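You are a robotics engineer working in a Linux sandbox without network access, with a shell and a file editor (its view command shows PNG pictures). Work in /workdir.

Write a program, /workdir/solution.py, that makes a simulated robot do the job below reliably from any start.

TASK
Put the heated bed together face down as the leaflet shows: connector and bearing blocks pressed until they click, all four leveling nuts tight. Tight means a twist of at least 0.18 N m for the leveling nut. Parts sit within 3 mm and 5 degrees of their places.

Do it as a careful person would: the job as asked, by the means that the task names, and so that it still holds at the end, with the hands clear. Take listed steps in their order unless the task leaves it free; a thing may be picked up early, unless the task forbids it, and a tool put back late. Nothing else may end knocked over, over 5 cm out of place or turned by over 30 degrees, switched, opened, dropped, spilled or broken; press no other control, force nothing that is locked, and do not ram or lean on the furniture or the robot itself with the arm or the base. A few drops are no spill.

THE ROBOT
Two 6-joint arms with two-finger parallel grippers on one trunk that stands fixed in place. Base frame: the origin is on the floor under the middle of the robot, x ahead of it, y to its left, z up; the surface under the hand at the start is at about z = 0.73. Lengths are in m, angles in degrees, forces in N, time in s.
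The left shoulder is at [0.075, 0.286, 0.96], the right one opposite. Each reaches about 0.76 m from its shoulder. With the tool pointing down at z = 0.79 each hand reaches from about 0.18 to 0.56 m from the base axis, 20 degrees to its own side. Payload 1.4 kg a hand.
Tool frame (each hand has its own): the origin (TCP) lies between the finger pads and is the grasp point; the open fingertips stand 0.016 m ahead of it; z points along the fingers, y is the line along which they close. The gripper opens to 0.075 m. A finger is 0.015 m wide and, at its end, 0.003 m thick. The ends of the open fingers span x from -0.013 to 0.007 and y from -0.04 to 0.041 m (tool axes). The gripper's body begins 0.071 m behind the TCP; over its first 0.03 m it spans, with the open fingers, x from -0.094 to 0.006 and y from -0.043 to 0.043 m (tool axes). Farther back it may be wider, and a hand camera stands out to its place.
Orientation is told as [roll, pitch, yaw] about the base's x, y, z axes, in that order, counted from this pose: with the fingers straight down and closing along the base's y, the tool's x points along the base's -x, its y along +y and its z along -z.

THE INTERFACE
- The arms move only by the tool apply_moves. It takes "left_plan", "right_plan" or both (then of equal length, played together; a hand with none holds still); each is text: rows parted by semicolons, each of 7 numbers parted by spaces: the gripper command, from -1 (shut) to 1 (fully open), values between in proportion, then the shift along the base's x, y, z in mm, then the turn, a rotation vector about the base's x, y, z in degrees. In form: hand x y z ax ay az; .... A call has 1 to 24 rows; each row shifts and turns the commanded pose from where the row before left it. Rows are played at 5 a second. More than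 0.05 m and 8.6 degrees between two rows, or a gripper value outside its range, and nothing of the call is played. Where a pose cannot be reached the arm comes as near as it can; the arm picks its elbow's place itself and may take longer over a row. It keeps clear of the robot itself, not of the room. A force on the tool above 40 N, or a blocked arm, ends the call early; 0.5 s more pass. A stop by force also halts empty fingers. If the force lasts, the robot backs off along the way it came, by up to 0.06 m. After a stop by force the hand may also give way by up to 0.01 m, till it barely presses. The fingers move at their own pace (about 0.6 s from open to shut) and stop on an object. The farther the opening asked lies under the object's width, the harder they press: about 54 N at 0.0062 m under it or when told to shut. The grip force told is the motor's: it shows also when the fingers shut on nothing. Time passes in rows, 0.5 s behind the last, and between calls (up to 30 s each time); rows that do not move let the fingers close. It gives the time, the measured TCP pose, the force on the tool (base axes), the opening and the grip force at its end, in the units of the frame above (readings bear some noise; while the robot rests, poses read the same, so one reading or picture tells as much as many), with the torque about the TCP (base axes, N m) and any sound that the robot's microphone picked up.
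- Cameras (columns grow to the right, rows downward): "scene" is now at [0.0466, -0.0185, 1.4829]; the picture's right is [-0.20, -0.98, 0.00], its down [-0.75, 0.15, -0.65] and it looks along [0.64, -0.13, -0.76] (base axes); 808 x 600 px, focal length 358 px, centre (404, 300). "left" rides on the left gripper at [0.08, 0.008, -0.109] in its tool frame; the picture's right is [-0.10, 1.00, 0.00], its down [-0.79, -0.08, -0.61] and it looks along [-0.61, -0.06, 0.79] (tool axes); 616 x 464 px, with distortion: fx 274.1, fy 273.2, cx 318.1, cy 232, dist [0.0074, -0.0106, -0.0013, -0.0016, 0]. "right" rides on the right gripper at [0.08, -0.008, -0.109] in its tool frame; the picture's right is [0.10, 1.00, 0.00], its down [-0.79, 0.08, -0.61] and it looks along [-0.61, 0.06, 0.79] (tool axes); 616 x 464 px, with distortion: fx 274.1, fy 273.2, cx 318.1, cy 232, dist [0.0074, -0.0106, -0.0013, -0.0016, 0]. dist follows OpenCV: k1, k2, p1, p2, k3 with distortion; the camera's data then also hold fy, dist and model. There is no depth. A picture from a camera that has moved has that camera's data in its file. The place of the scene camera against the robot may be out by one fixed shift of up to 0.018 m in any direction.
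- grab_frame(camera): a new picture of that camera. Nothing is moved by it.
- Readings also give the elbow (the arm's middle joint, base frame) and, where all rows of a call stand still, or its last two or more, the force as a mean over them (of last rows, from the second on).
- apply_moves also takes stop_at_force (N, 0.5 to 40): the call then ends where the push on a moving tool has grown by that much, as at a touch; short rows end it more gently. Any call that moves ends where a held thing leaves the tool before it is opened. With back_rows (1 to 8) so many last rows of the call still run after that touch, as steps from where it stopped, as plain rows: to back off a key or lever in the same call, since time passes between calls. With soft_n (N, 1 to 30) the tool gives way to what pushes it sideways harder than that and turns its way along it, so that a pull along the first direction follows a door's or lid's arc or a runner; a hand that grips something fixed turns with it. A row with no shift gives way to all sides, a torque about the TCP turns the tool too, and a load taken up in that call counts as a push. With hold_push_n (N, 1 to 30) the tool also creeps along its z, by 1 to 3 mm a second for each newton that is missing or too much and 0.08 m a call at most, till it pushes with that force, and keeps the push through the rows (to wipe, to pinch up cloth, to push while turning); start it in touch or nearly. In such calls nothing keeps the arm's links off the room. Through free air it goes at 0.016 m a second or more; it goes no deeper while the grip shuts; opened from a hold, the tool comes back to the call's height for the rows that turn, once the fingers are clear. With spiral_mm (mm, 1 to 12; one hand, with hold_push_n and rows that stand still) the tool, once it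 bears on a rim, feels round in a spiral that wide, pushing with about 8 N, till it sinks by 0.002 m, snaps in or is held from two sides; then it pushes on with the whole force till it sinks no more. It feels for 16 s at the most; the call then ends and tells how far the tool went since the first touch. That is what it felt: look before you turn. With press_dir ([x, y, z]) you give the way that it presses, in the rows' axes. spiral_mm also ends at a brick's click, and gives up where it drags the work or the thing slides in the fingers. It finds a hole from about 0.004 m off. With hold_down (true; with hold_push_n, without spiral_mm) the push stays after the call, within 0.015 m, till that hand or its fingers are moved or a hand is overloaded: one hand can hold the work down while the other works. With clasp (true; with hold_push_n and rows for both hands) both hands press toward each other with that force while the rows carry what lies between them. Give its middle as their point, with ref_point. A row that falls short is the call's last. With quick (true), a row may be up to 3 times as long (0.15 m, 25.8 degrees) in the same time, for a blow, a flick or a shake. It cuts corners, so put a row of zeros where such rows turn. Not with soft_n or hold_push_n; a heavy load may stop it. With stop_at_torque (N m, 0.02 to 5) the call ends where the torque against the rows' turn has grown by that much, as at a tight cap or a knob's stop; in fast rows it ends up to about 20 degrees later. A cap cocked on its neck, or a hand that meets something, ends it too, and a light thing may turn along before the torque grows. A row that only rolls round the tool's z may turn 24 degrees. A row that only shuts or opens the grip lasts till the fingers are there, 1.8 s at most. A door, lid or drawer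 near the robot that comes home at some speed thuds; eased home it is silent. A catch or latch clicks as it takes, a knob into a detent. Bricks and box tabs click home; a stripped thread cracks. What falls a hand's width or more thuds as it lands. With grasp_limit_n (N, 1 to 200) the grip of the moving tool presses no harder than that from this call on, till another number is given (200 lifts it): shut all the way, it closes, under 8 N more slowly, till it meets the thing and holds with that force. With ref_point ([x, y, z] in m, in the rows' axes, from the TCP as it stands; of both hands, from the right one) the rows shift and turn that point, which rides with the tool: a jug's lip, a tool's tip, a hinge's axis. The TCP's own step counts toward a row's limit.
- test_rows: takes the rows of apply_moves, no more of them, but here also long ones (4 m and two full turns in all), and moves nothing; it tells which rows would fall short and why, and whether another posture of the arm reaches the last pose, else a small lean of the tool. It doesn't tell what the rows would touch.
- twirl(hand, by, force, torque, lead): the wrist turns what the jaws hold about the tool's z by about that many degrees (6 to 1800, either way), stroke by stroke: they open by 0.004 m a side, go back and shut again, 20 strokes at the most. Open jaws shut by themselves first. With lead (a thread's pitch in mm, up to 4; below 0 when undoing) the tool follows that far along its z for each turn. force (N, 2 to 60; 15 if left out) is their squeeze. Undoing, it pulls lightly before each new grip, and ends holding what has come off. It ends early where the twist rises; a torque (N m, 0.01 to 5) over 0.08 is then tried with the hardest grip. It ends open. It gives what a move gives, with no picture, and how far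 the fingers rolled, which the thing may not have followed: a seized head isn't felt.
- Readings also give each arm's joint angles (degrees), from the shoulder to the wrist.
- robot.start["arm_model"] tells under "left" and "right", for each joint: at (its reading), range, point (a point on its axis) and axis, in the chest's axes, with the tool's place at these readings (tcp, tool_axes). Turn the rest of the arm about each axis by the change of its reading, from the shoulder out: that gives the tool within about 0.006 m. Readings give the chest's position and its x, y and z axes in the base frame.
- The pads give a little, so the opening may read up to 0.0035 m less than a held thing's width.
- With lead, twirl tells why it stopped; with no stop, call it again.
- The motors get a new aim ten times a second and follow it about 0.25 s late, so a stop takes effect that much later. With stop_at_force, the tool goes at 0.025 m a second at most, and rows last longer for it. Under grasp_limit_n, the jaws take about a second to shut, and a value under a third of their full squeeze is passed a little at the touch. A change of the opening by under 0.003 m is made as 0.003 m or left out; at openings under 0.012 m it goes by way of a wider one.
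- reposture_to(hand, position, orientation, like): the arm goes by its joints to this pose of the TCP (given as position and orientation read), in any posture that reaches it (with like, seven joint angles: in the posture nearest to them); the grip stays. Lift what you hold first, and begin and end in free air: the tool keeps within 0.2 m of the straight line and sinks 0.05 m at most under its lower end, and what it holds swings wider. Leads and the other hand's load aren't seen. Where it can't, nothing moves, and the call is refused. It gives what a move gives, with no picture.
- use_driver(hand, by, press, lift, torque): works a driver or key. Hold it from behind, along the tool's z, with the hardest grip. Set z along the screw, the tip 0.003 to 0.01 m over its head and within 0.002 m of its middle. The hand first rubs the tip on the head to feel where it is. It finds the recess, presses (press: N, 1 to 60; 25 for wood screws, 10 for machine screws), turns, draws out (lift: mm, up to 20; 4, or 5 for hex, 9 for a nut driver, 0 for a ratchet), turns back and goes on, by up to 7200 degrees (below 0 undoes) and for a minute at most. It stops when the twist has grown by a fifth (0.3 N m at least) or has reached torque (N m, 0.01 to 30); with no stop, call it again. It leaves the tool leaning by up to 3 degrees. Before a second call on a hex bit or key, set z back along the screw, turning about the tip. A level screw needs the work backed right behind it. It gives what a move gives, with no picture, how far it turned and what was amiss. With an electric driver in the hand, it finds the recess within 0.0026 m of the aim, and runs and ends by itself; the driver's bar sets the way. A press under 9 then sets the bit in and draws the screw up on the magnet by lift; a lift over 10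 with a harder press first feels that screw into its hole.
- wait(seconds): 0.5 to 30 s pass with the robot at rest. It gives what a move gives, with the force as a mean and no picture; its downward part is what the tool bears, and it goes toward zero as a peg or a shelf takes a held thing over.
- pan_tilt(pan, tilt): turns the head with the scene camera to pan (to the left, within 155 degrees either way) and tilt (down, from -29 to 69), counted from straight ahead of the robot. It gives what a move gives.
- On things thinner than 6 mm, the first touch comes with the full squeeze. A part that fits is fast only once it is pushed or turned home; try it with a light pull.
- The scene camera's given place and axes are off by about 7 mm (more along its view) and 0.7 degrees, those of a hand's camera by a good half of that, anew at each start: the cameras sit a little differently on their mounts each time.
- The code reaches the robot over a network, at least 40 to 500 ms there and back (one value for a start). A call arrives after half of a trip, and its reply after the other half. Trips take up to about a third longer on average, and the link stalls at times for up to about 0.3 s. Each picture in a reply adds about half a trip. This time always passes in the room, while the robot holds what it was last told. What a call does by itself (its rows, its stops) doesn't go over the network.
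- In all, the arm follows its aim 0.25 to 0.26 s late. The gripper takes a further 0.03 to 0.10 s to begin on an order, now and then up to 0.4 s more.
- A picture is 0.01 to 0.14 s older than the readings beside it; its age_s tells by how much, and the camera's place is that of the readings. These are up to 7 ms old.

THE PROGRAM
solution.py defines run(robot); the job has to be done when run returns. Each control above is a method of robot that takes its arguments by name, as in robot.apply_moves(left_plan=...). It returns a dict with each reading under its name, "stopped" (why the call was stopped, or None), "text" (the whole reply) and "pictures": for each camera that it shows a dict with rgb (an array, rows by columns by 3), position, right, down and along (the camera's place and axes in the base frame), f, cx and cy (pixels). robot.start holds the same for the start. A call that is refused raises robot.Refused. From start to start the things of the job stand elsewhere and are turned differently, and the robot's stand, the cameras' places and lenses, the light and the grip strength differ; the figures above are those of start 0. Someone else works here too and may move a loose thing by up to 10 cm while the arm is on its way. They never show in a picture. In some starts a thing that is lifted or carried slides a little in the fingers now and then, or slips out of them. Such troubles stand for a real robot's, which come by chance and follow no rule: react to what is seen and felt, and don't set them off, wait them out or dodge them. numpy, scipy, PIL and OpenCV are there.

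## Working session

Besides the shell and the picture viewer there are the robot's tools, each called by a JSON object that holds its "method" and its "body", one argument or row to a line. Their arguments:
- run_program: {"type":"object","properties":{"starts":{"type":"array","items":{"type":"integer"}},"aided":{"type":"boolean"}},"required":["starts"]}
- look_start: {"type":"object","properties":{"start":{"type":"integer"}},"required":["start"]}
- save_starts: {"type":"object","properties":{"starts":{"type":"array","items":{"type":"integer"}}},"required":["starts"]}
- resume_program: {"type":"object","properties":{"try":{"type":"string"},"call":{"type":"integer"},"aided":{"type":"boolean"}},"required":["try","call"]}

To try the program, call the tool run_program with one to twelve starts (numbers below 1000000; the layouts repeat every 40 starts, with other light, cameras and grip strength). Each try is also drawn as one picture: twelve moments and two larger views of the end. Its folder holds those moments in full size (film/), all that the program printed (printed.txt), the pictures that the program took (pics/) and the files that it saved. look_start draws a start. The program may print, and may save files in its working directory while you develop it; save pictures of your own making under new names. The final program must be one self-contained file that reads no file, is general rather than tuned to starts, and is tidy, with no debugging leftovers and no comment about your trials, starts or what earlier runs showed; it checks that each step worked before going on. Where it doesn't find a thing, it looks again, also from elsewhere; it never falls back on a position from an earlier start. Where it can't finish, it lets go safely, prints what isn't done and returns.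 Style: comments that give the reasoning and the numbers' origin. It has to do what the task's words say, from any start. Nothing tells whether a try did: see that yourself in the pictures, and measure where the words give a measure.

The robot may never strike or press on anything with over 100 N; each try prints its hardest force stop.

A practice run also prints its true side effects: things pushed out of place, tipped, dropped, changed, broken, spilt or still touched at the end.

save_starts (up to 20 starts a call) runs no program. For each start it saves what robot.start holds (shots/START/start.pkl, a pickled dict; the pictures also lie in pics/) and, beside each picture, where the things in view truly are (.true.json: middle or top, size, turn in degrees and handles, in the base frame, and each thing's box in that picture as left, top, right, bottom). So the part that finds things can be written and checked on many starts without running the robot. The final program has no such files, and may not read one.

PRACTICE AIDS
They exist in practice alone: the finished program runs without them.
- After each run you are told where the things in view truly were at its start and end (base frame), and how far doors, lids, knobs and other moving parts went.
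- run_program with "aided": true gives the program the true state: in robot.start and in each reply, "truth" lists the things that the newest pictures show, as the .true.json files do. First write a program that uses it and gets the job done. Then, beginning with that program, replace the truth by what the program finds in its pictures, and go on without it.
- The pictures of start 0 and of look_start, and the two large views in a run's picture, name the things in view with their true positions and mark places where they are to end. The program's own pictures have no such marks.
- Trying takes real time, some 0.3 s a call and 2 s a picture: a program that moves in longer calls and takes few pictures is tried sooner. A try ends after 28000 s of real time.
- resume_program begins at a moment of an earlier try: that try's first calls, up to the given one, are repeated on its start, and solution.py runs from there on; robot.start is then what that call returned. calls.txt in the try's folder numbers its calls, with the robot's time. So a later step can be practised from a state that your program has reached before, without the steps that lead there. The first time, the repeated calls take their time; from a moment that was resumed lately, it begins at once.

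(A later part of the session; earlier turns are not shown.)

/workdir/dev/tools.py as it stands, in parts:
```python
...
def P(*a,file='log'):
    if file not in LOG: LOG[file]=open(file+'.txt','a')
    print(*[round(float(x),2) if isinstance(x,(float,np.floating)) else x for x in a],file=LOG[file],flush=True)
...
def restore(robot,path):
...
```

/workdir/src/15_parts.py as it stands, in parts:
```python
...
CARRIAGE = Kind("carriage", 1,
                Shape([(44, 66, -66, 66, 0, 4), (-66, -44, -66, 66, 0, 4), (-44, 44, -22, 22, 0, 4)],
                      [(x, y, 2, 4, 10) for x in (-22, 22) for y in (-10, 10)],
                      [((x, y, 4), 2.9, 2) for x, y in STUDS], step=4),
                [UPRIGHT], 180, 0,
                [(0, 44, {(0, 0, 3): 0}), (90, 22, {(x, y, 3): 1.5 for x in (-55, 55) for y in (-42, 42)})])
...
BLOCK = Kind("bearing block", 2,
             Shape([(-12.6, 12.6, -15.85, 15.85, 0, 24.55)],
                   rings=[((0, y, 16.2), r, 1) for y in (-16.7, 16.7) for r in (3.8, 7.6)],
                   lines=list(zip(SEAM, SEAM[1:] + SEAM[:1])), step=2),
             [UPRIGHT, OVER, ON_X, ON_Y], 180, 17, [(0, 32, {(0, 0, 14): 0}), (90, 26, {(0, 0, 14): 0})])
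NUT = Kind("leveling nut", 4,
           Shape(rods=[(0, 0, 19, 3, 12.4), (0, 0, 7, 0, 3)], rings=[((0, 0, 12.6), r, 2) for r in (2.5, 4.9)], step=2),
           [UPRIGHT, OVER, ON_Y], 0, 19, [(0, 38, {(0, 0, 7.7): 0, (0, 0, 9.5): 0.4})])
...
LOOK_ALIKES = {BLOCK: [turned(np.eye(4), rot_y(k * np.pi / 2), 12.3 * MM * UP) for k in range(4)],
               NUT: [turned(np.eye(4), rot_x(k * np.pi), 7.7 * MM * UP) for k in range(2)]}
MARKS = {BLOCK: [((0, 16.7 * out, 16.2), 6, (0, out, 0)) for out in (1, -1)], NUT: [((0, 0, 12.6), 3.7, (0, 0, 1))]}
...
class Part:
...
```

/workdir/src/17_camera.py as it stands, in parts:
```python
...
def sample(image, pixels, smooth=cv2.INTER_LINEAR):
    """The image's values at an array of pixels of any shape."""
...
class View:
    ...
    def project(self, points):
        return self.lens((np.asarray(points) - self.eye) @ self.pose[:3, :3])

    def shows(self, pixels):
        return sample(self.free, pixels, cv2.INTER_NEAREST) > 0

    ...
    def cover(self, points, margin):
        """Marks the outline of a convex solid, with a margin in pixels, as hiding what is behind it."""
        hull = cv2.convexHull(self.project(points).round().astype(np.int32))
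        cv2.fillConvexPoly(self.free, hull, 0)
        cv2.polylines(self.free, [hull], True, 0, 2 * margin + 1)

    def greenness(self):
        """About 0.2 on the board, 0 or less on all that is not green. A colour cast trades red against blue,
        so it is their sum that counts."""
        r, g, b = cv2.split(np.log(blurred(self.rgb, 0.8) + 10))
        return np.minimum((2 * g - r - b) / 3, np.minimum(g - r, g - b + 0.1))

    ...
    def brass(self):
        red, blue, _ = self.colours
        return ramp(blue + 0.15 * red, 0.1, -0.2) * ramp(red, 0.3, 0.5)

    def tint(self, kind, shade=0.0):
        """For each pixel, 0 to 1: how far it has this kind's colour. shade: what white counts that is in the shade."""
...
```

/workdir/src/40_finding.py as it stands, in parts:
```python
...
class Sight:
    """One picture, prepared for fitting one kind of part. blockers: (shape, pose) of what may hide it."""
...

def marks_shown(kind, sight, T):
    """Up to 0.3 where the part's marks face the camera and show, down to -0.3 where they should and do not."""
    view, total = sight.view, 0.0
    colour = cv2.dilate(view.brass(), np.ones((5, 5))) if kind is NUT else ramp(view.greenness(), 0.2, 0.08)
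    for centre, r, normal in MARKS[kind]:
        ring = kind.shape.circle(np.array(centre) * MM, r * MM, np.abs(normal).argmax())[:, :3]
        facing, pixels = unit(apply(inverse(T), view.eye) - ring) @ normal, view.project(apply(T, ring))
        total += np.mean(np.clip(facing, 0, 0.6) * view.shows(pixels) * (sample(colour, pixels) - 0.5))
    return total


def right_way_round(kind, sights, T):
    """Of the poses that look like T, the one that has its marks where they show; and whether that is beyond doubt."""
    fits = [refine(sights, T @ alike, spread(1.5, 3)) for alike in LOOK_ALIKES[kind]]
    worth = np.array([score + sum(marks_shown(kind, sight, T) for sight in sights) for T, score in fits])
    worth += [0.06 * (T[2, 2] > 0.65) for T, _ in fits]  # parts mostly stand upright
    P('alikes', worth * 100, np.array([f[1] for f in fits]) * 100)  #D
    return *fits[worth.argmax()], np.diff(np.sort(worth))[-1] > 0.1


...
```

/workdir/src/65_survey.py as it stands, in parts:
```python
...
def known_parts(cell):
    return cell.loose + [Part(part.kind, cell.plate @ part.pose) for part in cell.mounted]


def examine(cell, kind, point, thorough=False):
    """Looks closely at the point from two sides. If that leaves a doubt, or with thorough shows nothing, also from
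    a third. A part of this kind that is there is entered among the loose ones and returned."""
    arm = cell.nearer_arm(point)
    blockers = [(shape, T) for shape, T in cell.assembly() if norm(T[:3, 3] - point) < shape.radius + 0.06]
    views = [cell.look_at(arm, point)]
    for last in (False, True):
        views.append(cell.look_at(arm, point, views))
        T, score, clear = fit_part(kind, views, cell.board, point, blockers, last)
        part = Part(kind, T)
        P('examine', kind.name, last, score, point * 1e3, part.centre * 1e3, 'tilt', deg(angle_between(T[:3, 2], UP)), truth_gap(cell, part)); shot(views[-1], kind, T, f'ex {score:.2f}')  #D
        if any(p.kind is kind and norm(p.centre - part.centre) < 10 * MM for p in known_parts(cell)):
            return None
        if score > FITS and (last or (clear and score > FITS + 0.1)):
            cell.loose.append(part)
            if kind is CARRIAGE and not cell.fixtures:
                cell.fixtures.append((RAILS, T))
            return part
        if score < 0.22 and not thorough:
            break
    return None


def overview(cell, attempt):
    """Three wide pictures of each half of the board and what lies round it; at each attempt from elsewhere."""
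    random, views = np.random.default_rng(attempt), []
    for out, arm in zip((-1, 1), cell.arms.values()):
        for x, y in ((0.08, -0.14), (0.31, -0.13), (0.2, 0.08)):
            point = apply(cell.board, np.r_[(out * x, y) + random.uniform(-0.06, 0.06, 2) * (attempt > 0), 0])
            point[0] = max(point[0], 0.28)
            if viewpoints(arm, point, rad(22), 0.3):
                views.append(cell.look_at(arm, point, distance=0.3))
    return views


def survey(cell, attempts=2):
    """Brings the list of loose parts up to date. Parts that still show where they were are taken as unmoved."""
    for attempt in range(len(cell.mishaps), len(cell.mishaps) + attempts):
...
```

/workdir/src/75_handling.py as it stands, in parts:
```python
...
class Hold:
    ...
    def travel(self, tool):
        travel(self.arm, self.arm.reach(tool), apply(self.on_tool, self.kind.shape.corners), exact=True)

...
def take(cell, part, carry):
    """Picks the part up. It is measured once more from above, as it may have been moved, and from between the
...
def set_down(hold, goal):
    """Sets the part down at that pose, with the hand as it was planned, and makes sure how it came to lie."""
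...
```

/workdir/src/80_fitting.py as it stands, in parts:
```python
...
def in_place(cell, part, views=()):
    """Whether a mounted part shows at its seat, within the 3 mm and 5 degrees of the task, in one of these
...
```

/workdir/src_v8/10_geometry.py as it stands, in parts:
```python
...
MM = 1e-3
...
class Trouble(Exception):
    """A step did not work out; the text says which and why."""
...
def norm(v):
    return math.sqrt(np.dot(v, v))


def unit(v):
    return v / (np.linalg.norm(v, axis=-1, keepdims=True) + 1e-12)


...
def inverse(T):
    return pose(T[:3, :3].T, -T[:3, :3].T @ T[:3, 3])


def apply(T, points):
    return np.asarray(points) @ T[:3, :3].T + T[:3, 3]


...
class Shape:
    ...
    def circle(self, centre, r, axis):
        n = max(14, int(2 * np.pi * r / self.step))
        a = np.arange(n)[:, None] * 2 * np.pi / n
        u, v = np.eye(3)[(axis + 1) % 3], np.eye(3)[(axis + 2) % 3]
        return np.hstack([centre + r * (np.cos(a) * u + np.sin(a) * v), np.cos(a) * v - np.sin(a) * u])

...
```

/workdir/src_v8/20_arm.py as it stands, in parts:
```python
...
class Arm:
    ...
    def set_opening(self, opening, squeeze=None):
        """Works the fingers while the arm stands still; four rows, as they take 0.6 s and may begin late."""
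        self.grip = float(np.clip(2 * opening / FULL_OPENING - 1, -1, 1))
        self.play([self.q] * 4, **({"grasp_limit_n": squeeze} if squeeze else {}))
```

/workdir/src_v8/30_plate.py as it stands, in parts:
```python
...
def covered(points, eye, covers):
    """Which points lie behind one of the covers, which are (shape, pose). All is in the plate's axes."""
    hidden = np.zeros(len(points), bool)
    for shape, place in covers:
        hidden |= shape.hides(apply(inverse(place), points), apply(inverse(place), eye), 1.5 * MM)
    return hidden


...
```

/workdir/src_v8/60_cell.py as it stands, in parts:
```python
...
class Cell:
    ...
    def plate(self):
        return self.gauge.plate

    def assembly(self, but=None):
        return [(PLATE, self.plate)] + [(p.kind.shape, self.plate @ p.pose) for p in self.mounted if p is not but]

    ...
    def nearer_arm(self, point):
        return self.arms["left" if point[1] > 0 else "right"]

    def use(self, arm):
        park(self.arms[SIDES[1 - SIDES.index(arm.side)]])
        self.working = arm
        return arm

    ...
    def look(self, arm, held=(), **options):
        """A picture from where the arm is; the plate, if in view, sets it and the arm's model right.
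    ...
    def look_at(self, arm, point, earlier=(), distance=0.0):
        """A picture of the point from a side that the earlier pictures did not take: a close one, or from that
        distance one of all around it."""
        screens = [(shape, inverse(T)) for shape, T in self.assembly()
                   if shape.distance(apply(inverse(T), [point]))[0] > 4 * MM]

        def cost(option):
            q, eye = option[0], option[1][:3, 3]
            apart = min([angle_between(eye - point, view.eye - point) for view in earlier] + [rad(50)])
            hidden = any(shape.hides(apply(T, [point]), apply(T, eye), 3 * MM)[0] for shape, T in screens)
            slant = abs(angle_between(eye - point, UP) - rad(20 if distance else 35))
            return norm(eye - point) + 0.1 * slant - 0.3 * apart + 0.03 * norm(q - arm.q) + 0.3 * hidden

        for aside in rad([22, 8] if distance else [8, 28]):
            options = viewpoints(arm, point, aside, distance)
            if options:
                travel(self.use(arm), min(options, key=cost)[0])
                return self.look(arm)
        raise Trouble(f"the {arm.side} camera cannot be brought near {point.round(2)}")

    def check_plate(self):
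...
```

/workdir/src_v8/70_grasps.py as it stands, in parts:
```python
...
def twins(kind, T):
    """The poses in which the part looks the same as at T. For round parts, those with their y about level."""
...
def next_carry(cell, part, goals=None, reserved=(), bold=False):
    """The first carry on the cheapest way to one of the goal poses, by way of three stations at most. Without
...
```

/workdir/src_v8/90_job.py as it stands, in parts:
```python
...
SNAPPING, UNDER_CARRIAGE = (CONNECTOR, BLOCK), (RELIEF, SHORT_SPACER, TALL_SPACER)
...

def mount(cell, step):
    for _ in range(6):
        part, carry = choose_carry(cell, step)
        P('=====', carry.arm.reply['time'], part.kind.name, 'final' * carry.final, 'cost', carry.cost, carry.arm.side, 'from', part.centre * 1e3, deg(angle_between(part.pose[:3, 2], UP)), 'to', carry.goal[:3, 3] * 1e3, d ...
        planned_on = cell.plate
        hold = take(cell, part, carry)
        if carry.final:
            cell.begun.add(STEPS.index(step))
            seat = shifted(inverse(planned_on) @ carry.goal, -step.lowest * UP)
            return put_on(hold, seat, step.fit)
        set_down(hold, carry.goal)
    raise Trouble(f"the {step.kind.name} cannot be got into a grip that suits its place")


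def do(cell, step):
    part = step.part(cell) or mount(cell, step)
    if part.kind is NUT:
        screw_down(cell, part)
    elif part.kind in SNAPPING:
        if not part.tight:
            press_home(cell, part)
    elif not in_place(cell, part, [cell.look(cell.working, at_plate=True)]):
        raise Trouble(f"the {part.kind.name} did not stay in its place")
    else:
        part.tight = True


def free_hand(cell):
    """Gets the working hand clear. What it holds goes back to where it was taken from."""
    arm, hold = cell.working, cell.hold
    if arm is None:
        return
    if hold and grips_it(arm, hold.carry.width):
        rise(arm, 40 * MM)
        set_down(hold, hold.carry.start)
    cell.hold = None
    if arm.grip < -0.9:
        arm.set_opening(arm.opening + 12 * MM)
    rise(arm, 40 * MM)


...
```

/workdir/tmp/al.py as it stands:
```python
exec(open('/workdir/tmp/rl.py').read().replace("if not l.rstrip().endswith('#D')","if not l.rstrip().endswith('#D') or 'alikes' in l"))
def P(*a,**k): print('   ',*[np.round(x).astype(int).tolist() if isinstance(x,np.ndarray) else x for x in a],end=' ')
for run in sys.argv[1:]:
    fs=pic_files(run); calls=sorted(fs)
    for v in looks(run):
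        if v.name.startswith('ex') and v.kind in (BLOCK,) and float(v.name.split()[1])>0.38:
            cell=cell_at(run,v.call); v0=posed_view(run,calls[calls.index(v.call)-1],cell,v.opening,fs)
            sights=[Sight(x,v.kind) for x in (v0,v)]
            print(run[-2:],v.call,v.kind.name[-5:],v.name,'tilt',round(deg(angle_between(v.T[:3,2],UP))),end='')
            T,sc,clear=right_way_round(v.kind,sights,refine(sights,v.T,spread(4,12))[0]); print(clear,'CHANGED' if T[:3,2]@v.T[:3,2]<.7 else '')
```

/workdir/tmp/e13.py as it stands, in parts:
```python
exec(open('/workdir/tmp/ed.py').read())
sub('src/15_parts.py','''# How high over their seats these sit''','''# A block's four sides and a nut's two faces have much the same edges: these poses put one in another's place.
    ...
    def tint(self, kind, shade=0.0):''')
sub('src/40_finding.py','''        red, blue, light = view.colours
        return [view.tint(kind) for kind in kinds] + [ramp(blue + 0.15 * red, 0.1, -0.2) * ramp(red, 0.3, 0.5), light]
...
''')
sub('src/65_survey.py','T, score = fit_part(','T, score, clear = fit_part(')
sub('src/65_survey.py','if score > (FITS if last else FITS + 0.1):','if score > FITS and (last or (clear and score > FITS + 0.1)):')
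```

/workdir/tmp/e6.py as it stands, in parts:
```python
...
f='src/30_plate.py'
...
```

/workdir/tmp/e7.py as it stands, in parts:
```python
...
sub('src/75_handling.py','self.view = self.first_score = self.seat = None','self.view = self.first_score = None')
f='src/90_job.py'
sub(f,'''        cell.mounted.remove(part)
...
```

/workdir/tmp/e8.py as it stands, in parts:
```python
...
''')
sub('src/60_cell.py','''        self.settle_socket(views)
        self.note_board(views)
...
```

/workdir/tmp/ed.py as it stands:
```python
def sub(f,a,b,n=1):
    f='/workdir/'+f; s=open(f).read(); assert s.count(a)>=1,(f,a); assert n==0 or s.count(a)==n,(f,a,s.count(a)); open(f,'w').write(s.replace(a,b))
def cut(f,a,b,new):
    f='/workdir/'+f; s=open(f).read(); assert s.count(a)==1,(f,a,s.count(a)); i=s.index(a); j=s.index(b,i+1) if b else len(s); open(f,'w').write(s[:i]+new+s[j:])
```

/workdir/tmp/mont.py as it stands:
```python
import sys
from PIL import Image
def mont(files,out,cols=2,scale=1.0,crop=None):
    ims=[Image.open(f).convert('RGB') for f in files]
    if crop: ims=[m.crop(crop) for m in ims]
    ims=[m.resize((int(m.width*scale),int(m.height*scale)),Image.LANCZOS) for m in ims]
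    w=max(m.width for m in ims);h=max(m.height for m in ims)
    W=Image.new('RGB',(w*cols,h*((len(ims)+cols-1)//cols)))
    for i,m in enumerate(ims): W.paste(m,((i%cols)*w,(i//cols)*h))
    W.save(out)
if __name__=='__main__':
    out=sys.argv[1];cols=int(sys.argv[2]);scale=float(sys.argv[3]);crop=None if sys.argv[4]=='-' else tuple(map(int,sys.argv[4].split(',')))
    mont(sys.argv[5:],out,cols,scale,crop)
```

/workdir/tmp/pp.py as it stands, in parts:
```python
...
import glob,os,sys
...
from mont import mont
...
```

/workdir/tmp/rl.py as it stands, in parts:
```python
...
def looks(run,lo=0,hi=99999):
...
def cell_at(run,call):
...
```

```bash
cd /workdir && grep -n "=====\|TROUBLE" runs/037_start66/log.txt | cut -c1-120 | sed -n 1,16p; python3 tmp/pp.py 037_start66 3 0.7 480-545
```

```text
23:===== aside bearing block 2.11 right [414.  -28.5 754.3] [310.   57.5 730. ]
42:===== 429.4 strain relief final cost 2.7 left from [470.7 211.9 748.5] 0.0 to [405.3 -52.2 748.8] 0.0 tilts 24.0 24.0
67:===== 502.8 connector  cost 7.57 left from [443.7 265.6 748. ] 90.0 to [450.  217.5 742. ] 0.0 tilts 36.0 54.0 [ -0. 
75:===== 553.1 connector final cost 1.76 left from [447.5 219.3 752. ] 0.0 to [400.4   7.6 746.8] 0.0 tilts 0.0 0.0 [ 0.
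127:===== 666.0 short spacer final cost 1.63 left from [587.1 354.6 748.5] 0.0 to [404.4 -49.4 753.8] 0.0 tilts 18.0 18.
147:===== 730.4 tall spacer final cost 2.73 left from [380.4 104.6 739. ] 0.0 to [404.6  58.7 748.8] 0.0 tilts 30.0 30.0
162:===== 773.7 tall spacer final cost 2.59 left from [377.1 162.2 739. ] 0.0 to [514.6  58.3 748.8] 0.0 tilts 18.0 18.0
178:===== 817.4 tall spacer final cost 1.66 left from [418.1 437.2 739. ] 0.0 to [514.3 -50.7 748.8] 0.0 tilts 30.0 30.0
193:===== 867.5 carriage final cost 3.02 left from [601.3 260.6 756. ] 0.01 to [460.7   3.  766.8] 0.0 tilts 17.99 18.0 
208:===== 420.7 bearing block final cost 1.21 right from [310.   57.7 742.3] 0.0 to [460.1 -18.2 768.8] 0.0 tilts 12.0 1
226:===== 992.6 bearing block final cost 1.9 right from [ 652.7 -228.8  754.3] 0.0 to [458.8  26.6 768.8] 0.0 tilts 30.0
242:===== 929.2 leveling nut final cost 2.06 left from [ 382.3 -126.2  741.7] 26.08 to [403.7 -50.8 773.8] 0.0 tilts 12.
304:===== 1611.0 leveling nut final cost 1.21 right from [ 518.4 -129.4  748.2] 0.0 to [405.5  64.1 773.8] 0.0 tilts 18.
334:TROUBLE the leveling nut or the plate is not where it should be @ do do screw_down stroke grip_at look 1847.8 assemb
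351:TROUBLE the leveling nut or the plate is not where it should be @ do do screw_down tighten look 1979.5 assemble do
355:===== 2019.8 leveling nut final cost 2.0 right from [ 454.  -185.5  748.2] 0.0 to [517.   59.8 773.8] 0.0 tilts 30.0
[480, 484, 488, 495, 499, 503, 510, 514, 519, 521, 525, 531, 535, 538, 544]
```

View /workdir/tmp/m.jpg

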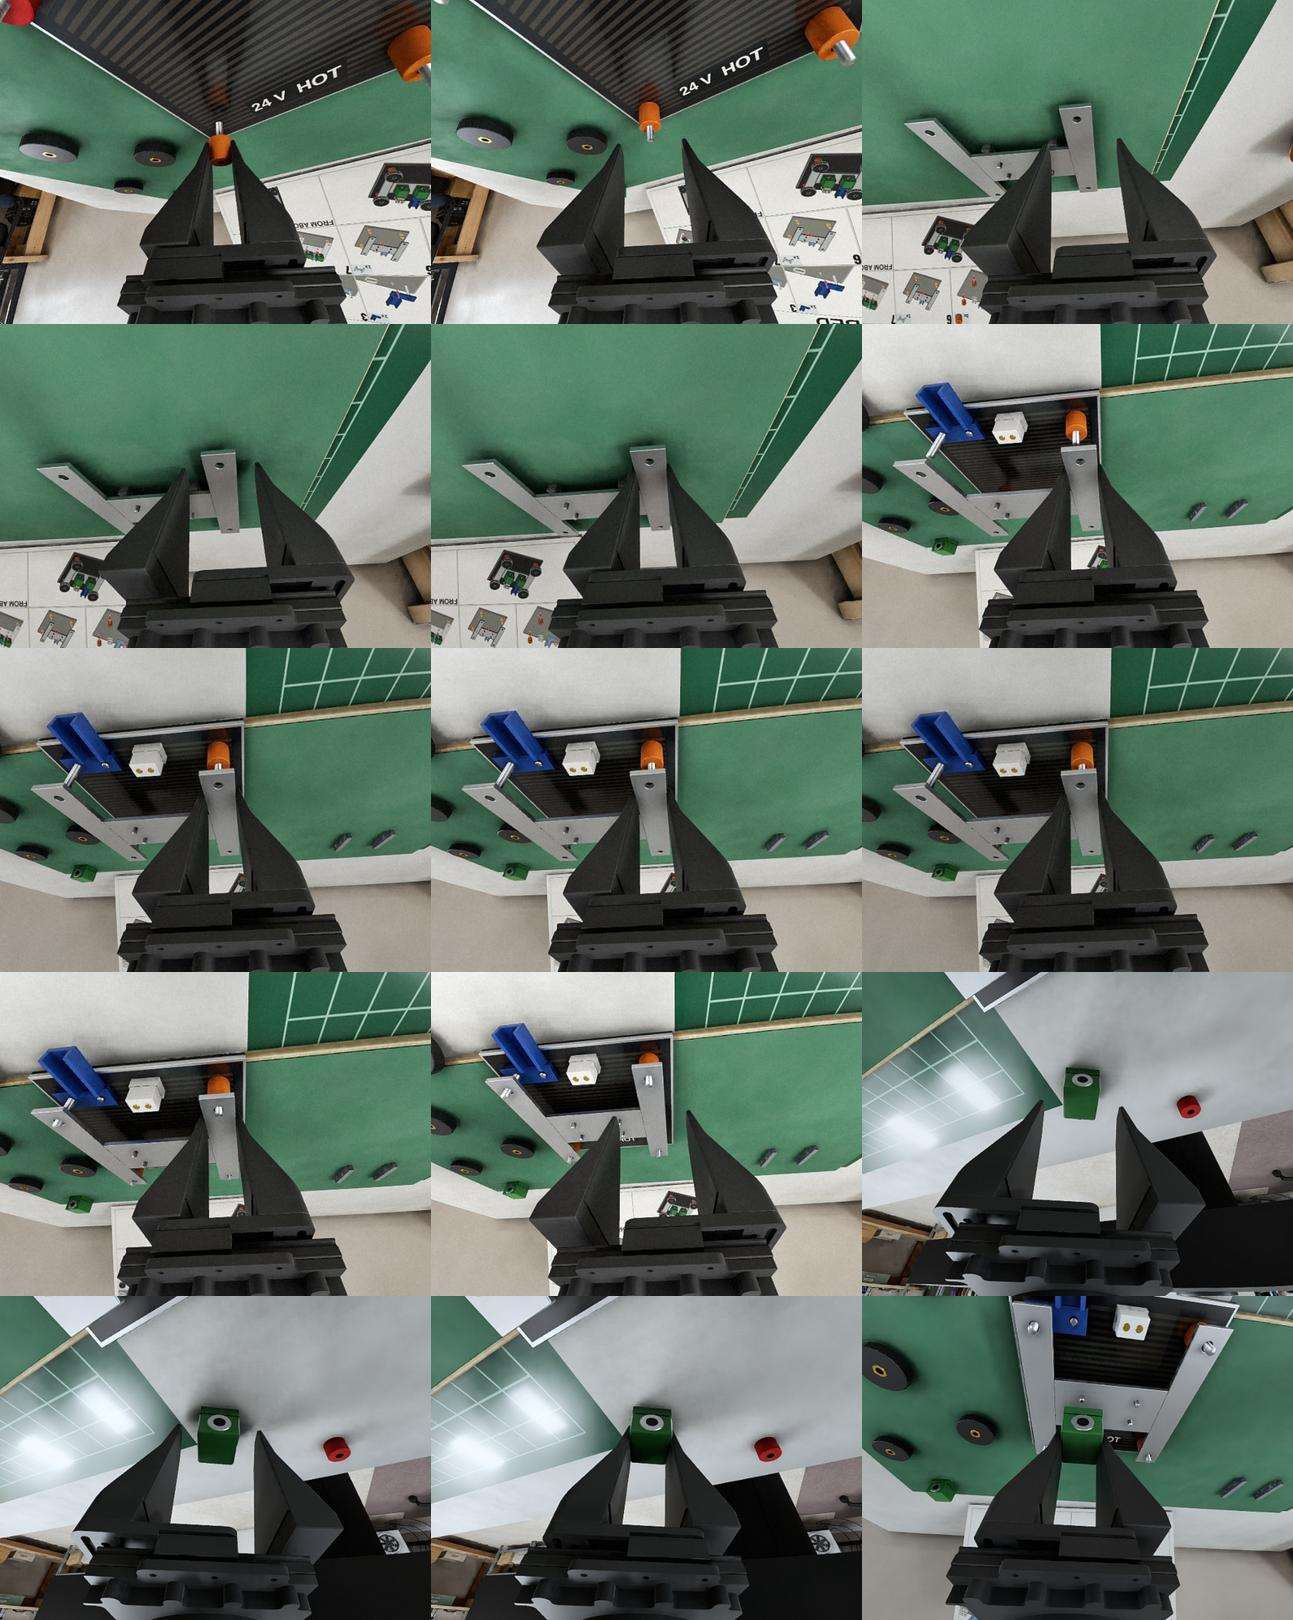

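```bash
cd /workdir && cat > tmp/al2.py <<'EOF'
exec(open('/workdir/tmp/rl.py').read())
for run in sys.argv[1:]:
    for v in looks(run):
        if v.name.startswith('ex') and v.kind is BLOCK and float(v.name.split()[1])>0.45:
            s=Sight(v,BLOCK); out=[]
            for k in (0,2):
              T=v.T@LOOK_ALIKES[BLOCK][k]
              for centre,r,normal in MARKS[BLOCK]:
                ring=BLOCK.shape.circle(np.array(centre)*MM,r*MM,1)[:,:3]
                facing,px=unit(apply(inverse(T),v.eye)-ring)@normal,v.project(apply(T,ring))
                if facing.mean()>.3 and v.shows(px).mean()>.8: out.append([round(float(np.median(sample(c.astype(np.float32),px))),2) for c in (*v.colours,s.tint,v.greenness())])
            if out: print(run[-2:],v.call,out)
EOF
OMP_NUM_THREADS=1 timeout 550 python3 -u tmp/al2.py 037_start{74,71,63,66,69,72,75,76,77,78} 2>&1 | cut -c1-130
```

```text
74 90 [[0.02, -0.04, -0.53, 0.0, 0.24], [-0.45, -0.39, -0.78, 1.0, 0.47]]
74 94 [[-0.05, -0.1, -0.4, 0.07, 0.28], [-0.36, -0.41, -0.54, 1.0, 0.46]]
74 148 [[0.1, -0.0, -0.27, 0.0, 0.21], [-0.29, -0.38, -0.34, 1.0, 0.44]]
71 103 [[-0.11, -0.07, -0.45, 0.0, 0.29], [-0.53, -0.42, -0.64, 1.0, 0.49]]
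71 709 [[-0.24, -0.24, -0.32, 0.77, 0.36], [-0.31, -0.28, -0.59, 0.81, 0.4]]
71 938 [[-0.16, -0.13, -0.84, 0.06, 0.3], [-0.65, -0.72, -1.06, 1.0, 0.54]]
71 982 [[-0.0, -0.01, -0.55, 0.0, 0.23], [-0.54, -0.53, -0.76, 0.99, 0.5]]
71 1008 [[0.05, -0.0, -0.21, 0.0, 0.22], [-0.37, -0.38, -0.31, 0.99, 0.46]]
63 90 [[0.04, -0.03, -0.32, 0.0, 0.22], [-0.32, -0.24, -0.48, 0.75, 0.39]]
63 134 [[0.18, 0.05, -0.44, 0.0, 0.14], [-0.32, -0.32, -0.81, 0.96, 0.39]]
63 855 [[0.04, -0.02, -0.32, 0.01, 0.22], [-0.38, -0.41, -0.35, 1.0, 0.46]]
66 89 [[0.02, -0.03, -0.36, 0.0, 0.22]]
69 91 [[0.39, 0.17, 0.3, 0.0, 0.04], [0.24, 0.02, -0.04, 0.0, 0.14]]
72 96 [[-0.03, -0.03, -0.39, 0.0, 0.24], [-0.57, -0.52, -0.75, 1.0, 0.52]]
75 92 [[0.01, -0.03, -0.35, 0.0, 0.22], [-0.57, -0.43, -0.62, 1.0, 0.48]]
76 90 [[-0.04, -0.05, -0.45, 0.0, 0.26], [-0.51, -0.52, -0.86, 1.0, 0.51]]
76 94 [[0.07, 0.03, -0.34, 0.0, 0.21], [-0.38, -0.32, -0.42, 0.99, 0.45]]
77 101 [[0.39, 0.17, 0.18, 0.0, 0.04], [0.08, -0.24, -0.31, 0.86, 0.27]]
77 105 [[-0.09, -0.05, -0.45, 0.01, 0.25], [-0.37, -0.29, -0.71, 0.88, 0.39]]
78 92 [[0.39, 0.15, 0.18, 0.0, 0.03], [0.27, 0.05, -0.24, 0.0, 0.1]]
```

```bash
cd /workdir && cat > tmp/e14.py <<'EOF'
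exec(open('/workdir/tmp/ed.py').read())
cut('src/40_finding.py','def marks_shown','def right_way_round','''def marks_shown(kind, sight, T):
    """Up to about 0.3 where the part's marks face the camera and show; below 0 where they should and do not.
    The steel mirrors the board or the table, but is always less green than the block around it."""
    view, total = sight.view, 0.0
    shown = cv2.dilate(view.brass(), np.ones((5, 5))) - 0.5 if kind is NUT else 1 - 3.5 * view.greenness()
    for centre, r, normal in MARKS[kind]:
        ring = kind.shape.circle(np.array(centre) * MM, r * MM, np.abs(normal).argmax())[:, :3]
        facing, pixels = unit(apply(inverse(T), view.eye) - ring) @ normal, view.project(apply(T, ring))
        total += np.mean(np.clip(facing, 0, 0.6) * view.shows(pixels) * sample(shown, pixels))
    return total


''')
EOF
python3 tmp/e14.py; OMP_NUM_THREADS=1 timeout 550 python3 -u tmp/al.py 037_start{74,71,63,66,69,72,75,76,77,78} 2>&1 | cut -c1-130 | awk '{$3="";$4="";print}'
```

```text
74 90   0.58 tilt 0 alikes [82, 30, 21, 28] [57, 52, 52, 51] True
74 94   0.56 tilt 0 alikes [81, 37, 32, 34] [56, 52, 53, 51] True
74 148   0.63 tilt 0 alikes [87, 47, 47, 45] [65, 58, 62, 57] True
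71 100   0.46 tilt 0 alikes [57, 25, 25, 18] [43, 39, 41, 40] True
71 103   0.49 tilt 0 alikes [67, 25, 17, 23] [48, 45, 45, 45] True
71 107   0.51 tilt 0 alikes [72, 27, 18, 22] [47, 44, 44, 44] True
71 709   0.56 tilt 0 alikes [56, 65, 34, 26] [56, 56, 54, 54] False CHANGED
71 938   0.50 tilt 90 alikes [58, 24, 7, 33] [50, 45, 43, 46] True
71 982   0.59 tilt 90 alikes [70, 39, 26, 50] [58, 55, 53, 57] True
71 1008   0.57 tilt 0 alikes [84, 45, 38, 42] [58, 55, 56, 55] True
63 90   0.61 tilt 0 alikes [83, 46, 46, 49] [59, 56, 57, 57] True
63 94   0.42 tilt 29 alikes [59, 45, 42, 38] [41, 39, 40, 39] True
63 131   0.46 tilt 32 alikes [54, 51, 50, 49] [45, 47, 46, 46] False
63 134   0.50 tilt 29 alikes [98, 66, 49, 52] [53, 50, 49, 49] True
63 195   0.56 tilt 0 alikes [83, 53, 45, 53] [54, 45, 51, 47] True
63 830   0.55 tilt 90 alikes [113, 94, 83, 93] [54, 48, 48, 48] True
63 855   0.60 tilt 90 alikes [81, 54, 44, 69] [60, 56, 52, 57] True
66 89   0.55 tilt 0 alikes [87, 34, 27, 29] [57, 52, 52, 51] True
66 95   0.40 tilt 0 alikes [22, 20, 16, 13] [31, 36, 32, 34] False
66 141   0.62 tilt 0 alikes [111, 88, 88, 92] [58, 54, 51, 54] True
69 91   0.56 tilt 0 alikes [108, 74, 78, 80] [59, 53, 53, 54] True
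69 96   0.60 tilt 0 alikes [92, 50, 37, 43] [57, 58, 55, 58] True
69 139   0.55 tilt 0 alikes [119, 83, 75, 79] [54, 48, 47, 47] True
72 91   0.60 tilt 0 alikes [86, 39, 36, 38] [60, 53, 56, 54] True
72 96   0.66 tilt 0 alikes [83, 30, 34, 34] [65, 57, 62, 58] True
72 149   0.60 tilt 0 alikes [111, 92, 91, 89] [58, 55, 54, 54] True
75 92   0.59 tilt 0 alikes [84, 33, 23, 32] [55, 53, 52, 52] True
75 96   0.57 tilt 0 alikes [88, 41, 35, 32] [60, 53, 56, 53] True
76 90   0.58 tilt 0 alikes [81, 27, 22, 24] [59, 52, 54, 51] True
76 94   0.52 tilt 0 alikes [75, 35, 32, 35] [52, 48, 49, 47] True
76 134   0.64 tilt 0 alikes [80, 37, 37, 36] [62, 57, 60, 58] True
77 101   0.60 tilt 0 alikes [112, 65, 71, 75] [61, 53, 54, 55] True
77 105   0.55 tilt 0 alikes [85, 35, 36, 40] [61, 53, 56, 53] True
78 92   0.61 tilt 0 alikes [99, 75, 80, 79] [60, 56, 57, 56] True
78 96   0.61 tilt 0 alikes [86, 46, 38, 39] [61, 55, 58, 54] True
```

```bash
cd /workdir && cat > tmp/au.py <<'EOF'
exec(open('/workdir/tmp/rl.py').read())
def colour_share(view, kind, T, blockers):
    points = apply(T, np.vstack([0.6*s + 0.4*s.mean(0) for s in kind.shape.solids]))
    pixels = view.project(points)
    clear = view.shows(pixels) & ~covered(points, view.eye, blockers)
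    return clear.sum(), (sample(view.tint(kind).astype(np.float32), pixels)[clear].mean() if clear.any() else 0)
for run in sys.argv[1:]:
    cs=sorted(glob.glob(f'/workdir/runs/{run}/c[01]*.pkl'),key=lambda f:int(f[:-4].split('_')[-1])); cn=[int(c[:-4].split('_')[-1]) for c in cs]
    lo=[n for c,n in zip(cs,cn) if '/c03' in c][0]; hi=[n for c,n in zip(cs,cn) if '/c09' in c][0]; res=[]; cache={}
    for v in looks(run,lo,hi):
        w=v.name.split()
        if w[0] in('ex','take') or (w[0]!='in' and w[1] in('0','None')): continue
        i=max(k for k,n in enumerate(cn) if n<=v.call); cell=cache.get(i) or cache.setdefault(i,restore(None,cs[i]))
        for p in cell.mounted:
            if p.kind in UNDER_CARRIAGE:
                n,sh=colour_share(v,p.kind,cell.plate@p.pose,cell.assembly(but=p)+[(v.kind.shape,v.T)])
                if n>=4: res.append((round(float(sh),2),int(n),v.call,p.kind.name[:5],v.kind.name[:4]))
    print(run,len(res),sorted(res)[:9])
EOF
OMP_NUM_THREADS=1 timeout 550 python3 -u tmp/au.py 037_start{66,74,71,63,69,72,75,76,77,78} 2>&1 | cut -c1-400
```

```text
037_start66 40 [(0.0, 10, 521, 'short', 'carr'), (0.0, 20, 503, 'short', 'carr'), (0.0, 20, 510, 'short', 'carr'), (0.0, 20, 514, 'short', 'carr'), (0.0, 20, 519, 'short', 'carr'), (0.99, 23, 388, 'strai', 'shor'), (1.0, 4, 525, 'tall ', 'carr'), (1.0, 6, 466, 'tall ', 'tall'), (1.0, 8, 558, 'strai', 'bear')]
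037_start74 72 [(0.0, 8, 471, 'tall ', 'bear'), (0.92, 20, 370, 'strai', 'tall'), (0.92, 21, 359, 'strai', 'tall'), (0.93, 20, 454, 'strai', 'carr'), (0.94, 21, 368, 'strai', 'tall'), (0.94, 22, 452, 'strai', 'carr'), (0.95, 21, 364, 'strai', 'tall'), (0.95, 21, 366, 'strai', 'tall'), (0.95, 21, 374, 'strai', 'tall')]
037_start71 303 [(0.42, 4, 541, 'tall ', 'bear'), (0.46, 10, 899, 'tall ', 'bear'), (0.5, 10, 745, 'tall ', 'bear'), (0.52, 10, 753, 'tall ', 'bear'), (0.54, 10, 845, 'tall ', 'bear'), (0.55, 10, 866, 'tall ', 'bear'), (0.55, 10, 897, 'tall ', 'bear'), (0.55, 10, 929, 'tall ', 'bear'), (0.56, 10, 729, 'tall ', 'bear')]
037_start63 171 [(0.0, 4, 605, 'tall ', 'carr'), (0.0, 5, 609, 'tall ', 'carr'), (0.01, 4, 640, 'strai', 'bear'), (0.01, 4, 642, 'strai', 'bear'), (0.02, 10, 612, 'tall ', 'carr'), (0.03, 4, 646, 'strai', 'bear'), (0.03, 4, 648, 'strai', 'bear'), (0.05, 4, 651, 'strai', 'bear'), (0.06, 4, 653, 'strai', 'bear')]
037_start69 88 [(0.94, 4, 452, 'strai', 'tall'), (0.94, 12, 520, 'strai', 'tall'), (0.99, 12, 576, 'strai', 'tall'), (0.99, 12, 580, 'strai', 'tall'), (0.99, 16, 638, 'strai', 'carr'), (1.0, 4, 398, 'strai', 'tall'), (1.0, 4, 402, 'strai', 'tall'), (1.0, 4, 411, 'strai', 'tall'), (1.0, 4, 413, 'strai', 'tall')]
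037_start72 61 [(0.6, 11, 563, 'strai', 'tall'), (0.7, 4, 632, 'strai', 'carr'), (0.74, 19, 557, 'strai', 'tall'), (0.95, 20, 457, 'short', 'stra'), (0.96, 17, 636, 'strai', 'carr'), (0.98, 17, 459, 'strai', 'shor'), (0.98, 20, 535, 'tall ', 'tall'), (0.99, 7, 516, 'strai', 'tall'), (1.0, 4, 636, 'tall ', 'carr')]
037_start75 52 [(0.0, 9, 420, 'strai', 'tall'), (0.02, 20, 540, 'tall ', 'tall'), (0.86, 24, 522, 'strai', 'tall'), (0.9, 20, 590, 'tall ', 'tall'), (0.9, 24, 520, 'strai', 'tall'), (0.92, 24, 518, 'strai', 'tall'), (0.93, 24, 513, 'strai', 'tall'), (0.95, 23, 526, 'strai', 'tall'), (0.95, 24, 511, 'strai', 'tall')]
037_start76 60 [(0.0, 4, 503, 'strai', 'bear'), (0.69, 12, 470, 'tall ', 'carr'), (0.82, 17, 455, 'tall ', 'carr'), (0.9, 23, 417, 'strai', 'tall'), (0.92, 23, 424, 'strai', 'tall'), (0.93, 11, 430, 'strai', 'tall'), (0.93, 23, 422, 'strai', 'tall'), (0.93, 23, 426, 'strai', 'tall'), (0.95, 22, 446, 'tall ', 'carr')]
037_start77 62 [(0.6, 4, 467, 'strai', 'bear'), (0.72, 12, 469, 'strai', 'bear'), (0.73, 6, 485, 'short', 'bear'), (0.75, 4, 465, 'strai', 'bear'), (0.89, 10, 404, 'strai', 'tall'), (0.91, 14, 396, 'strai', 'tall'), (0.94, 14, 400, 'strai', 'tall'), (0.97, 20, 432, 'tall ', 'carr'), (0.97, 20, 438, 'tall ', 'carr')]
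037_start78 64 [(0.0, 8, 345, 'strai', 'tall'), (0.39, 7, 453, 'strai', 'bear'), (0.57, 14, 358, 'short', 'tall'), (0.8, 6, 463, 'strai', 'bear'), (0.8, 6, 467, 'strai', 'bear'), (0.8, 6, 469, 'strai', 'bear'), (0.8, 8, 471, 'strai', 'bear'), (0.89, 10, 496, 'strai', 'bear'), (1.0, 4, 376, 'strai', 'tall')]
```

```bash
cd /workdir && cat > tmp/au2.py <<'EOF'
exec(open('/workdir/tmp/rl.py').read())
ims=[]
for run,c in (('74',471),('63',612),('75',420),('75',540),('78',345),('71',899)):
    run='037_start'+run; v=next(looks(run,c,c)); cell=cell_at(run,c); im=v.picture[...,::-1].copy(); im[v.free==0]=im[v.free==0]//2+np.uint8([60,0,0])
    for p in cell.mounted:
        if p.kind in UNDER_CARRIAGE:
            pts=apply(cell.plate@p.pose,np.vstack([0.6*s+0.4*s.mean(0) for s in p.kind.shape.solids])); px=v.project(pts)
            for u in px[v.shows(px)&~covered(pts,v.eye,cell.assembly(but=p)+[(v.kind.shape,v.T)])]: cv2.circle(im,tuple(u.round().astype(int)),1,(0,255,255),-1)
    ims.append(cv2.resize(im,None,fx=.8,fy=.8))
cv2.imwrite('tmp/m.jpg',np.vstack([np.hstack(ims[:3]),np.hstack(ims[3:])]))
EOF
OMP_NUM_THREADS=1 timeout 550 python3 -u tmp/au2.py
```

```text
(no output)
```

View /workdir/tmp/m.jpg

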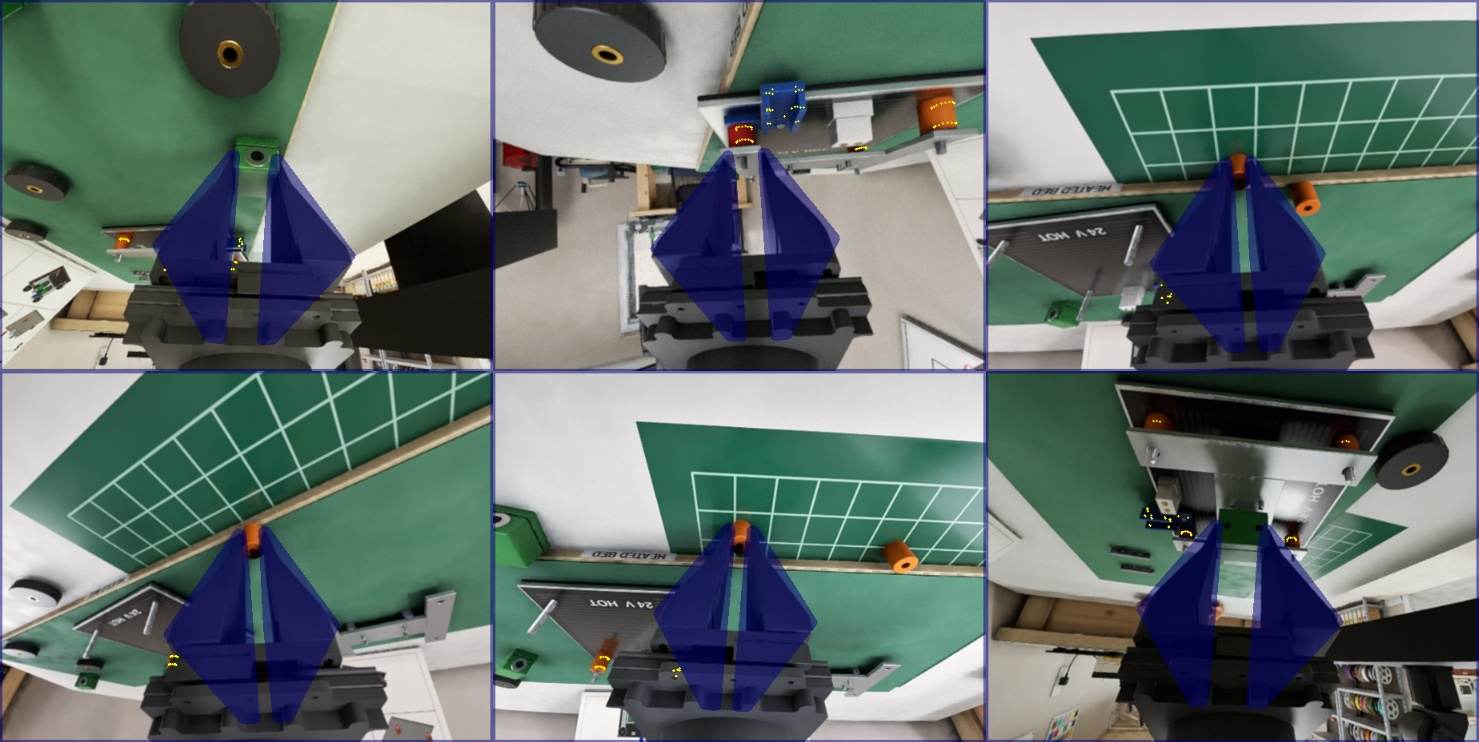

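```bash
cd /workdir && cat > tmp/e15.py <<'EOF'
exec(open('/workdir/tmp/ed.py').read())
s=open('/workdir/src/80_fitting.py').read()
s+='''

def colour_share(cell, part, view):
    """How much of a mounted part has its colour in the picture; None if too little of it is in sight."""
    points = apply(cell.plate @ part.pose, np.vstack([0.6 * s + 0.4 * s.mean(0) for s in part.kind.shape.solids]))
    pixels = view.project(points)
    clear = view.shows(pixels) & ~covered(points, view.eye, cell.assembly(but=part))
    return sample(view.tint(part.kind), pixels)[clear].mean() if view.on_plate and clear.sum() >= 10 else None


def has_gone(cell, part, views):
    """Whether pictures show a mounted part's place, but none its colour. This works under the carriage too, where
    few edges show. Up to two pictures are added to views."""
    centre, first = apply(cell.plate, part.centre), len(views)
    while True:
        shares = [share for share in (colour_share(cell, part, view) for view in views) if share is not None]
        if max(shares, default=0) > 0.25 or len(shares) > 1 or len(views) == first + 2:
            P('  gone?', part.kind.name, np.array(shares) * 100, len(views))  #D
            return max(shares, default=1) < 0.25
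        views.append(cell.look_at(cell.nearer_arm(centre), centre, views[first:], 0.2))
'''
open('/workdir/src/80_fitting.py','w').write(s)
sub('src/90_job.py','''def mount(cell, step):
    for _ in range(6):
''','''def check_underneath(cell, views):
    """The relief and the spacers sit loose, so that they may have been taken off again meanwhile."""
    gone = [part for part in cell.mounted if part.kind in UNDER_CARRIAGE and has_gone(cell, part, views)]
    cell.mounted = [part for part in cell.mounted if part not in gone]
    if gone:
        raise Trouble(f"the {gone[0].kind.name} has left its place")


def uncover(cell):
    """Takes the carriage back to its rails if it is on, as a part below it has to be put on anew."""
    for part in [part for part in cell.mounted if part.kind is CARRIAGE]:
        cell.mounted.remove(part)
        cell.loose.append(Part(CARRIAGE, cell.plate @ part.pose))
    for part in [part for part in cell.loose if part.kind is CARRIAGE and norm(part.centre - cell.plate[:3, 3]) < 0.05]:
        carry = next_carry(cell, part, twins(CARRIAGE, cell.fixtures[0][1]))
        set_down(take(cell, part, carry), carry.goal)


def mount(cell, step):
    if step.kind in UNDER_CARRIAGE:
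        uncover(cell)
    if step.kind is CARRIAGE:
        check_underneath(cell, [])
    for _ in range(6):
''')
cut('src/90_job.py','''    elif not in_place(cell, part, [cell.look(''','def free_hand','''    else:
        views = [cell.look(cell.working, at_plate=True)]
        if part.kind is CARRIAGE:
            check_underneath(cell, views)
        if not in_place(cell, part, views):
            raise Trouble(f"the {part.kind.name} did not stay in its place")
        part.tight = True


''')
# survey
sub('src/65_survey.py','''        if any(p.kind is kind and norm(p.centre - part.centre) < 10 * MM for p in known_parts(cell)):
''','''        apart = (25 if kind is NUT else 10) * MM  # any closer, and it is a part that is known already
        if any(p.kind is kind and norm((p.centre - part.centre)[:2]) < apart for p in known_parts(cell)):
''')
sub('src/65_survey.py','''                views.append(cell.look_at(arm, point, distance=0.3))
    return views
''','''                views.append(cell.look_at(arm, point, distance=0.3))
    for view, part in itertools.product(views, cell.mounted):
        if part.kind is not CARRIAGE:  # being higher than the table, they would show as spots beside their places
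            view.cover(apply(cell.plate @ part.pose, part.kind.shape.corners), 2)
    return views
''')
sub('src/60_cell.py','''                travel(self.use(arm), min(options, key=cost)[0])
''','''                travel(self.use(arm), min(options, key=cost)[0])
                if arm.opening < 30 * MM:  # the fingers would hide too much
                    arm.set_opening(60 * MM)
''')
EOF
python3 tmp/e15.py; grep -n "look_at" src/*.py | grep -v "def "; cat res.sh; cat dev/skip.py; ls runs/037_start66/*.pkl
```

```text
src/60_cell.py:178:                views.append(self.look_at(self.nearer_arm(centre), centre, views, 0.26))
src/65_survey.py:23:    views = [cell.look_at(arm, point)]
src/65_survey.py:25:        views.append(cell.look_at(arm, point, views))
src/65_survey.py:50:                views.append(cell.look_at(arm, point, distance=0.3))
src/80_fitting.py:248:            views.append(cell.look_at(cell.nearer_arm(centre), centre, views))
src/80_fitting.py:279:        views.append(cell.look_at(cell.nearer_arm(centre), centre, views[first:], 0.2))
#!/bin/bash
# res.sh 025_start8/c01_201.pkl UNTIL LIMIT
echo "FROM='$1'; UNTIL=${2:-99}; LIMIT=${3:-5000}" > /workdir/dev/opt.py; cd /workdir; python3 build.py tools full res opt
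_do=do; FAILS=collections.Counter(); SKIP=set(); _done=Step.done
Step.done=lambda s,c: STEPS.index(s) in SKIP or _done(s,c)
def do(cell,step):
    i=STEPS.index(step)
    try: _do(cell,step)
    except Exception as t:
        FAILS[i]+=1
        if not isinstance(t,Trouble): P('CRASH',traceback.format_exc())
        if (i==1 and 'not go in' in str(t)) or FAILS[i]>=(3 if i<9 else 2):
            if i in (0,6): raise Enough
            SKIP.add(i); P('SKIP',i)
        raise Trouble(f'{t} @ {where(t)}')
runs/037_start66/c00_198.pkl
runs/037_start66/c01_243.pkl
runs/037_start66/c02_346.pkl
runs/037_start66/c03_388.pkl
runs/037_start66/c04_419.pkl
runs/037_start66/c05_451.pkl
runs/037_start66/c06_484.pkl
runs/037_start66/c07_525.pkl
runs/037_start66/c08_566.pkl
runs/037_start66/c09_597.pkl
runs/037_start66/c10_834.pkl
runs/037_start66/c10_964.pkl
runs/037_start66/c11_1028.pkl
runs/037_start66/c11_1177.pkl
runs/037_start66/c12_1343.pkl
runs/037_start66/looks.pkl
```

```bash
cd /workdir && cat > tmp/e16.py <<'EOF'
exec(open('/workdir/tmp/ed.py').read())
cut('src/65_survey.py','''        apart = (25 if kind''','''            return None
        if score >''','''        if any(p.kind is kind and norm(p.centre - part.centre) < max(10 * MM, 1.3 * kind.spot * (p not in cell.loose))
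               for p in known_parts(cell)):  # it is one that is known already
''')
EOF
python3 tmp/e16.py; cat dev/res.py dev/full.py; sed -n 18,42p src/65_survey.py
```

```text
def run(robot):
    global take_stock, Cell
    r=counted(robot); cell=restore(r,'/workdir/runs/'+FROM); real=take_stock; C=Cell
    def first(c):
        global take_stock; take_stock=real
    take_stock=first
    try:
        try: assemble(cell)
        except Trouble as t: print('stopped',t)
        for arm in cell.arms.values(): park(arm)
    except Enough: print('enough')
    P('END',r.calls,r.time,'cpu',time.process_time())
_run=run
class Enough(BaseException): pass
_checkpoint=checkpoint
SEEN=[0]
def checkpoint(cell,name):
    _checkpoint(cell,name); SEEN[0]+=1
    if int(name)>=globals().get('UNTIL',99) or cell.robot.time>globals().get('LIMIT',5000): raise Enough
def run(robot):
    try: _run(counted(robot))
    except Enough: print('enough')
    P('END',ROBOT[0].calls,ROBOT[0].time,'cpu',time.process_time())
def examine(cell, kind, point, thorough=False):
    """Looks closely at the point from two sides. If that leaves a doubt, or with thorough shows nothing, also from
    a third. A part of this kind that is there is entered among the loose ones and returned."""
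    arm = cell.nearer_arm(point)
    blockers = [(shape, T) for shape, T in cell.assembly() if norm(T[:3, 3] - point) < shape.radius + 0.06]
    views = [cell.look_at(arm, point)]
    for last in (False, True):
        views.append(cell.look_at(arm, point, views))
        T, score, clear = fit_part(kind, views, cell.board, point, blockers, last)
        part = Part(kind, T)
        P('examine', kind.name, last, score, point * 1e3, part.centre * 1e3, 'tilt', deg(angle_between(T[:3, 2], UP)), truth_gap(cell, part)); shot(views[-1], kind, T, f'ex {score:.2f}')  #D
        if any(p.kind is kind and norm(p.centre - part.centre) < max(10 * MM, 1.3 * kind.spot * (p not in cell.loose))
               for p in known_parts(cell)):  # it is one that is known already
            return None
        if score > FITS and (last or (clear and score > FITS + 0.1)):
            cell.loose.append(part)
            if kind is CARRIAGE and not cell.fixtures:
                cell.fixtures.append((RAILS, T))
            return part
        if score < 0.22 and not thorough:
            break
    return None


def overview(cell, attempt):
```

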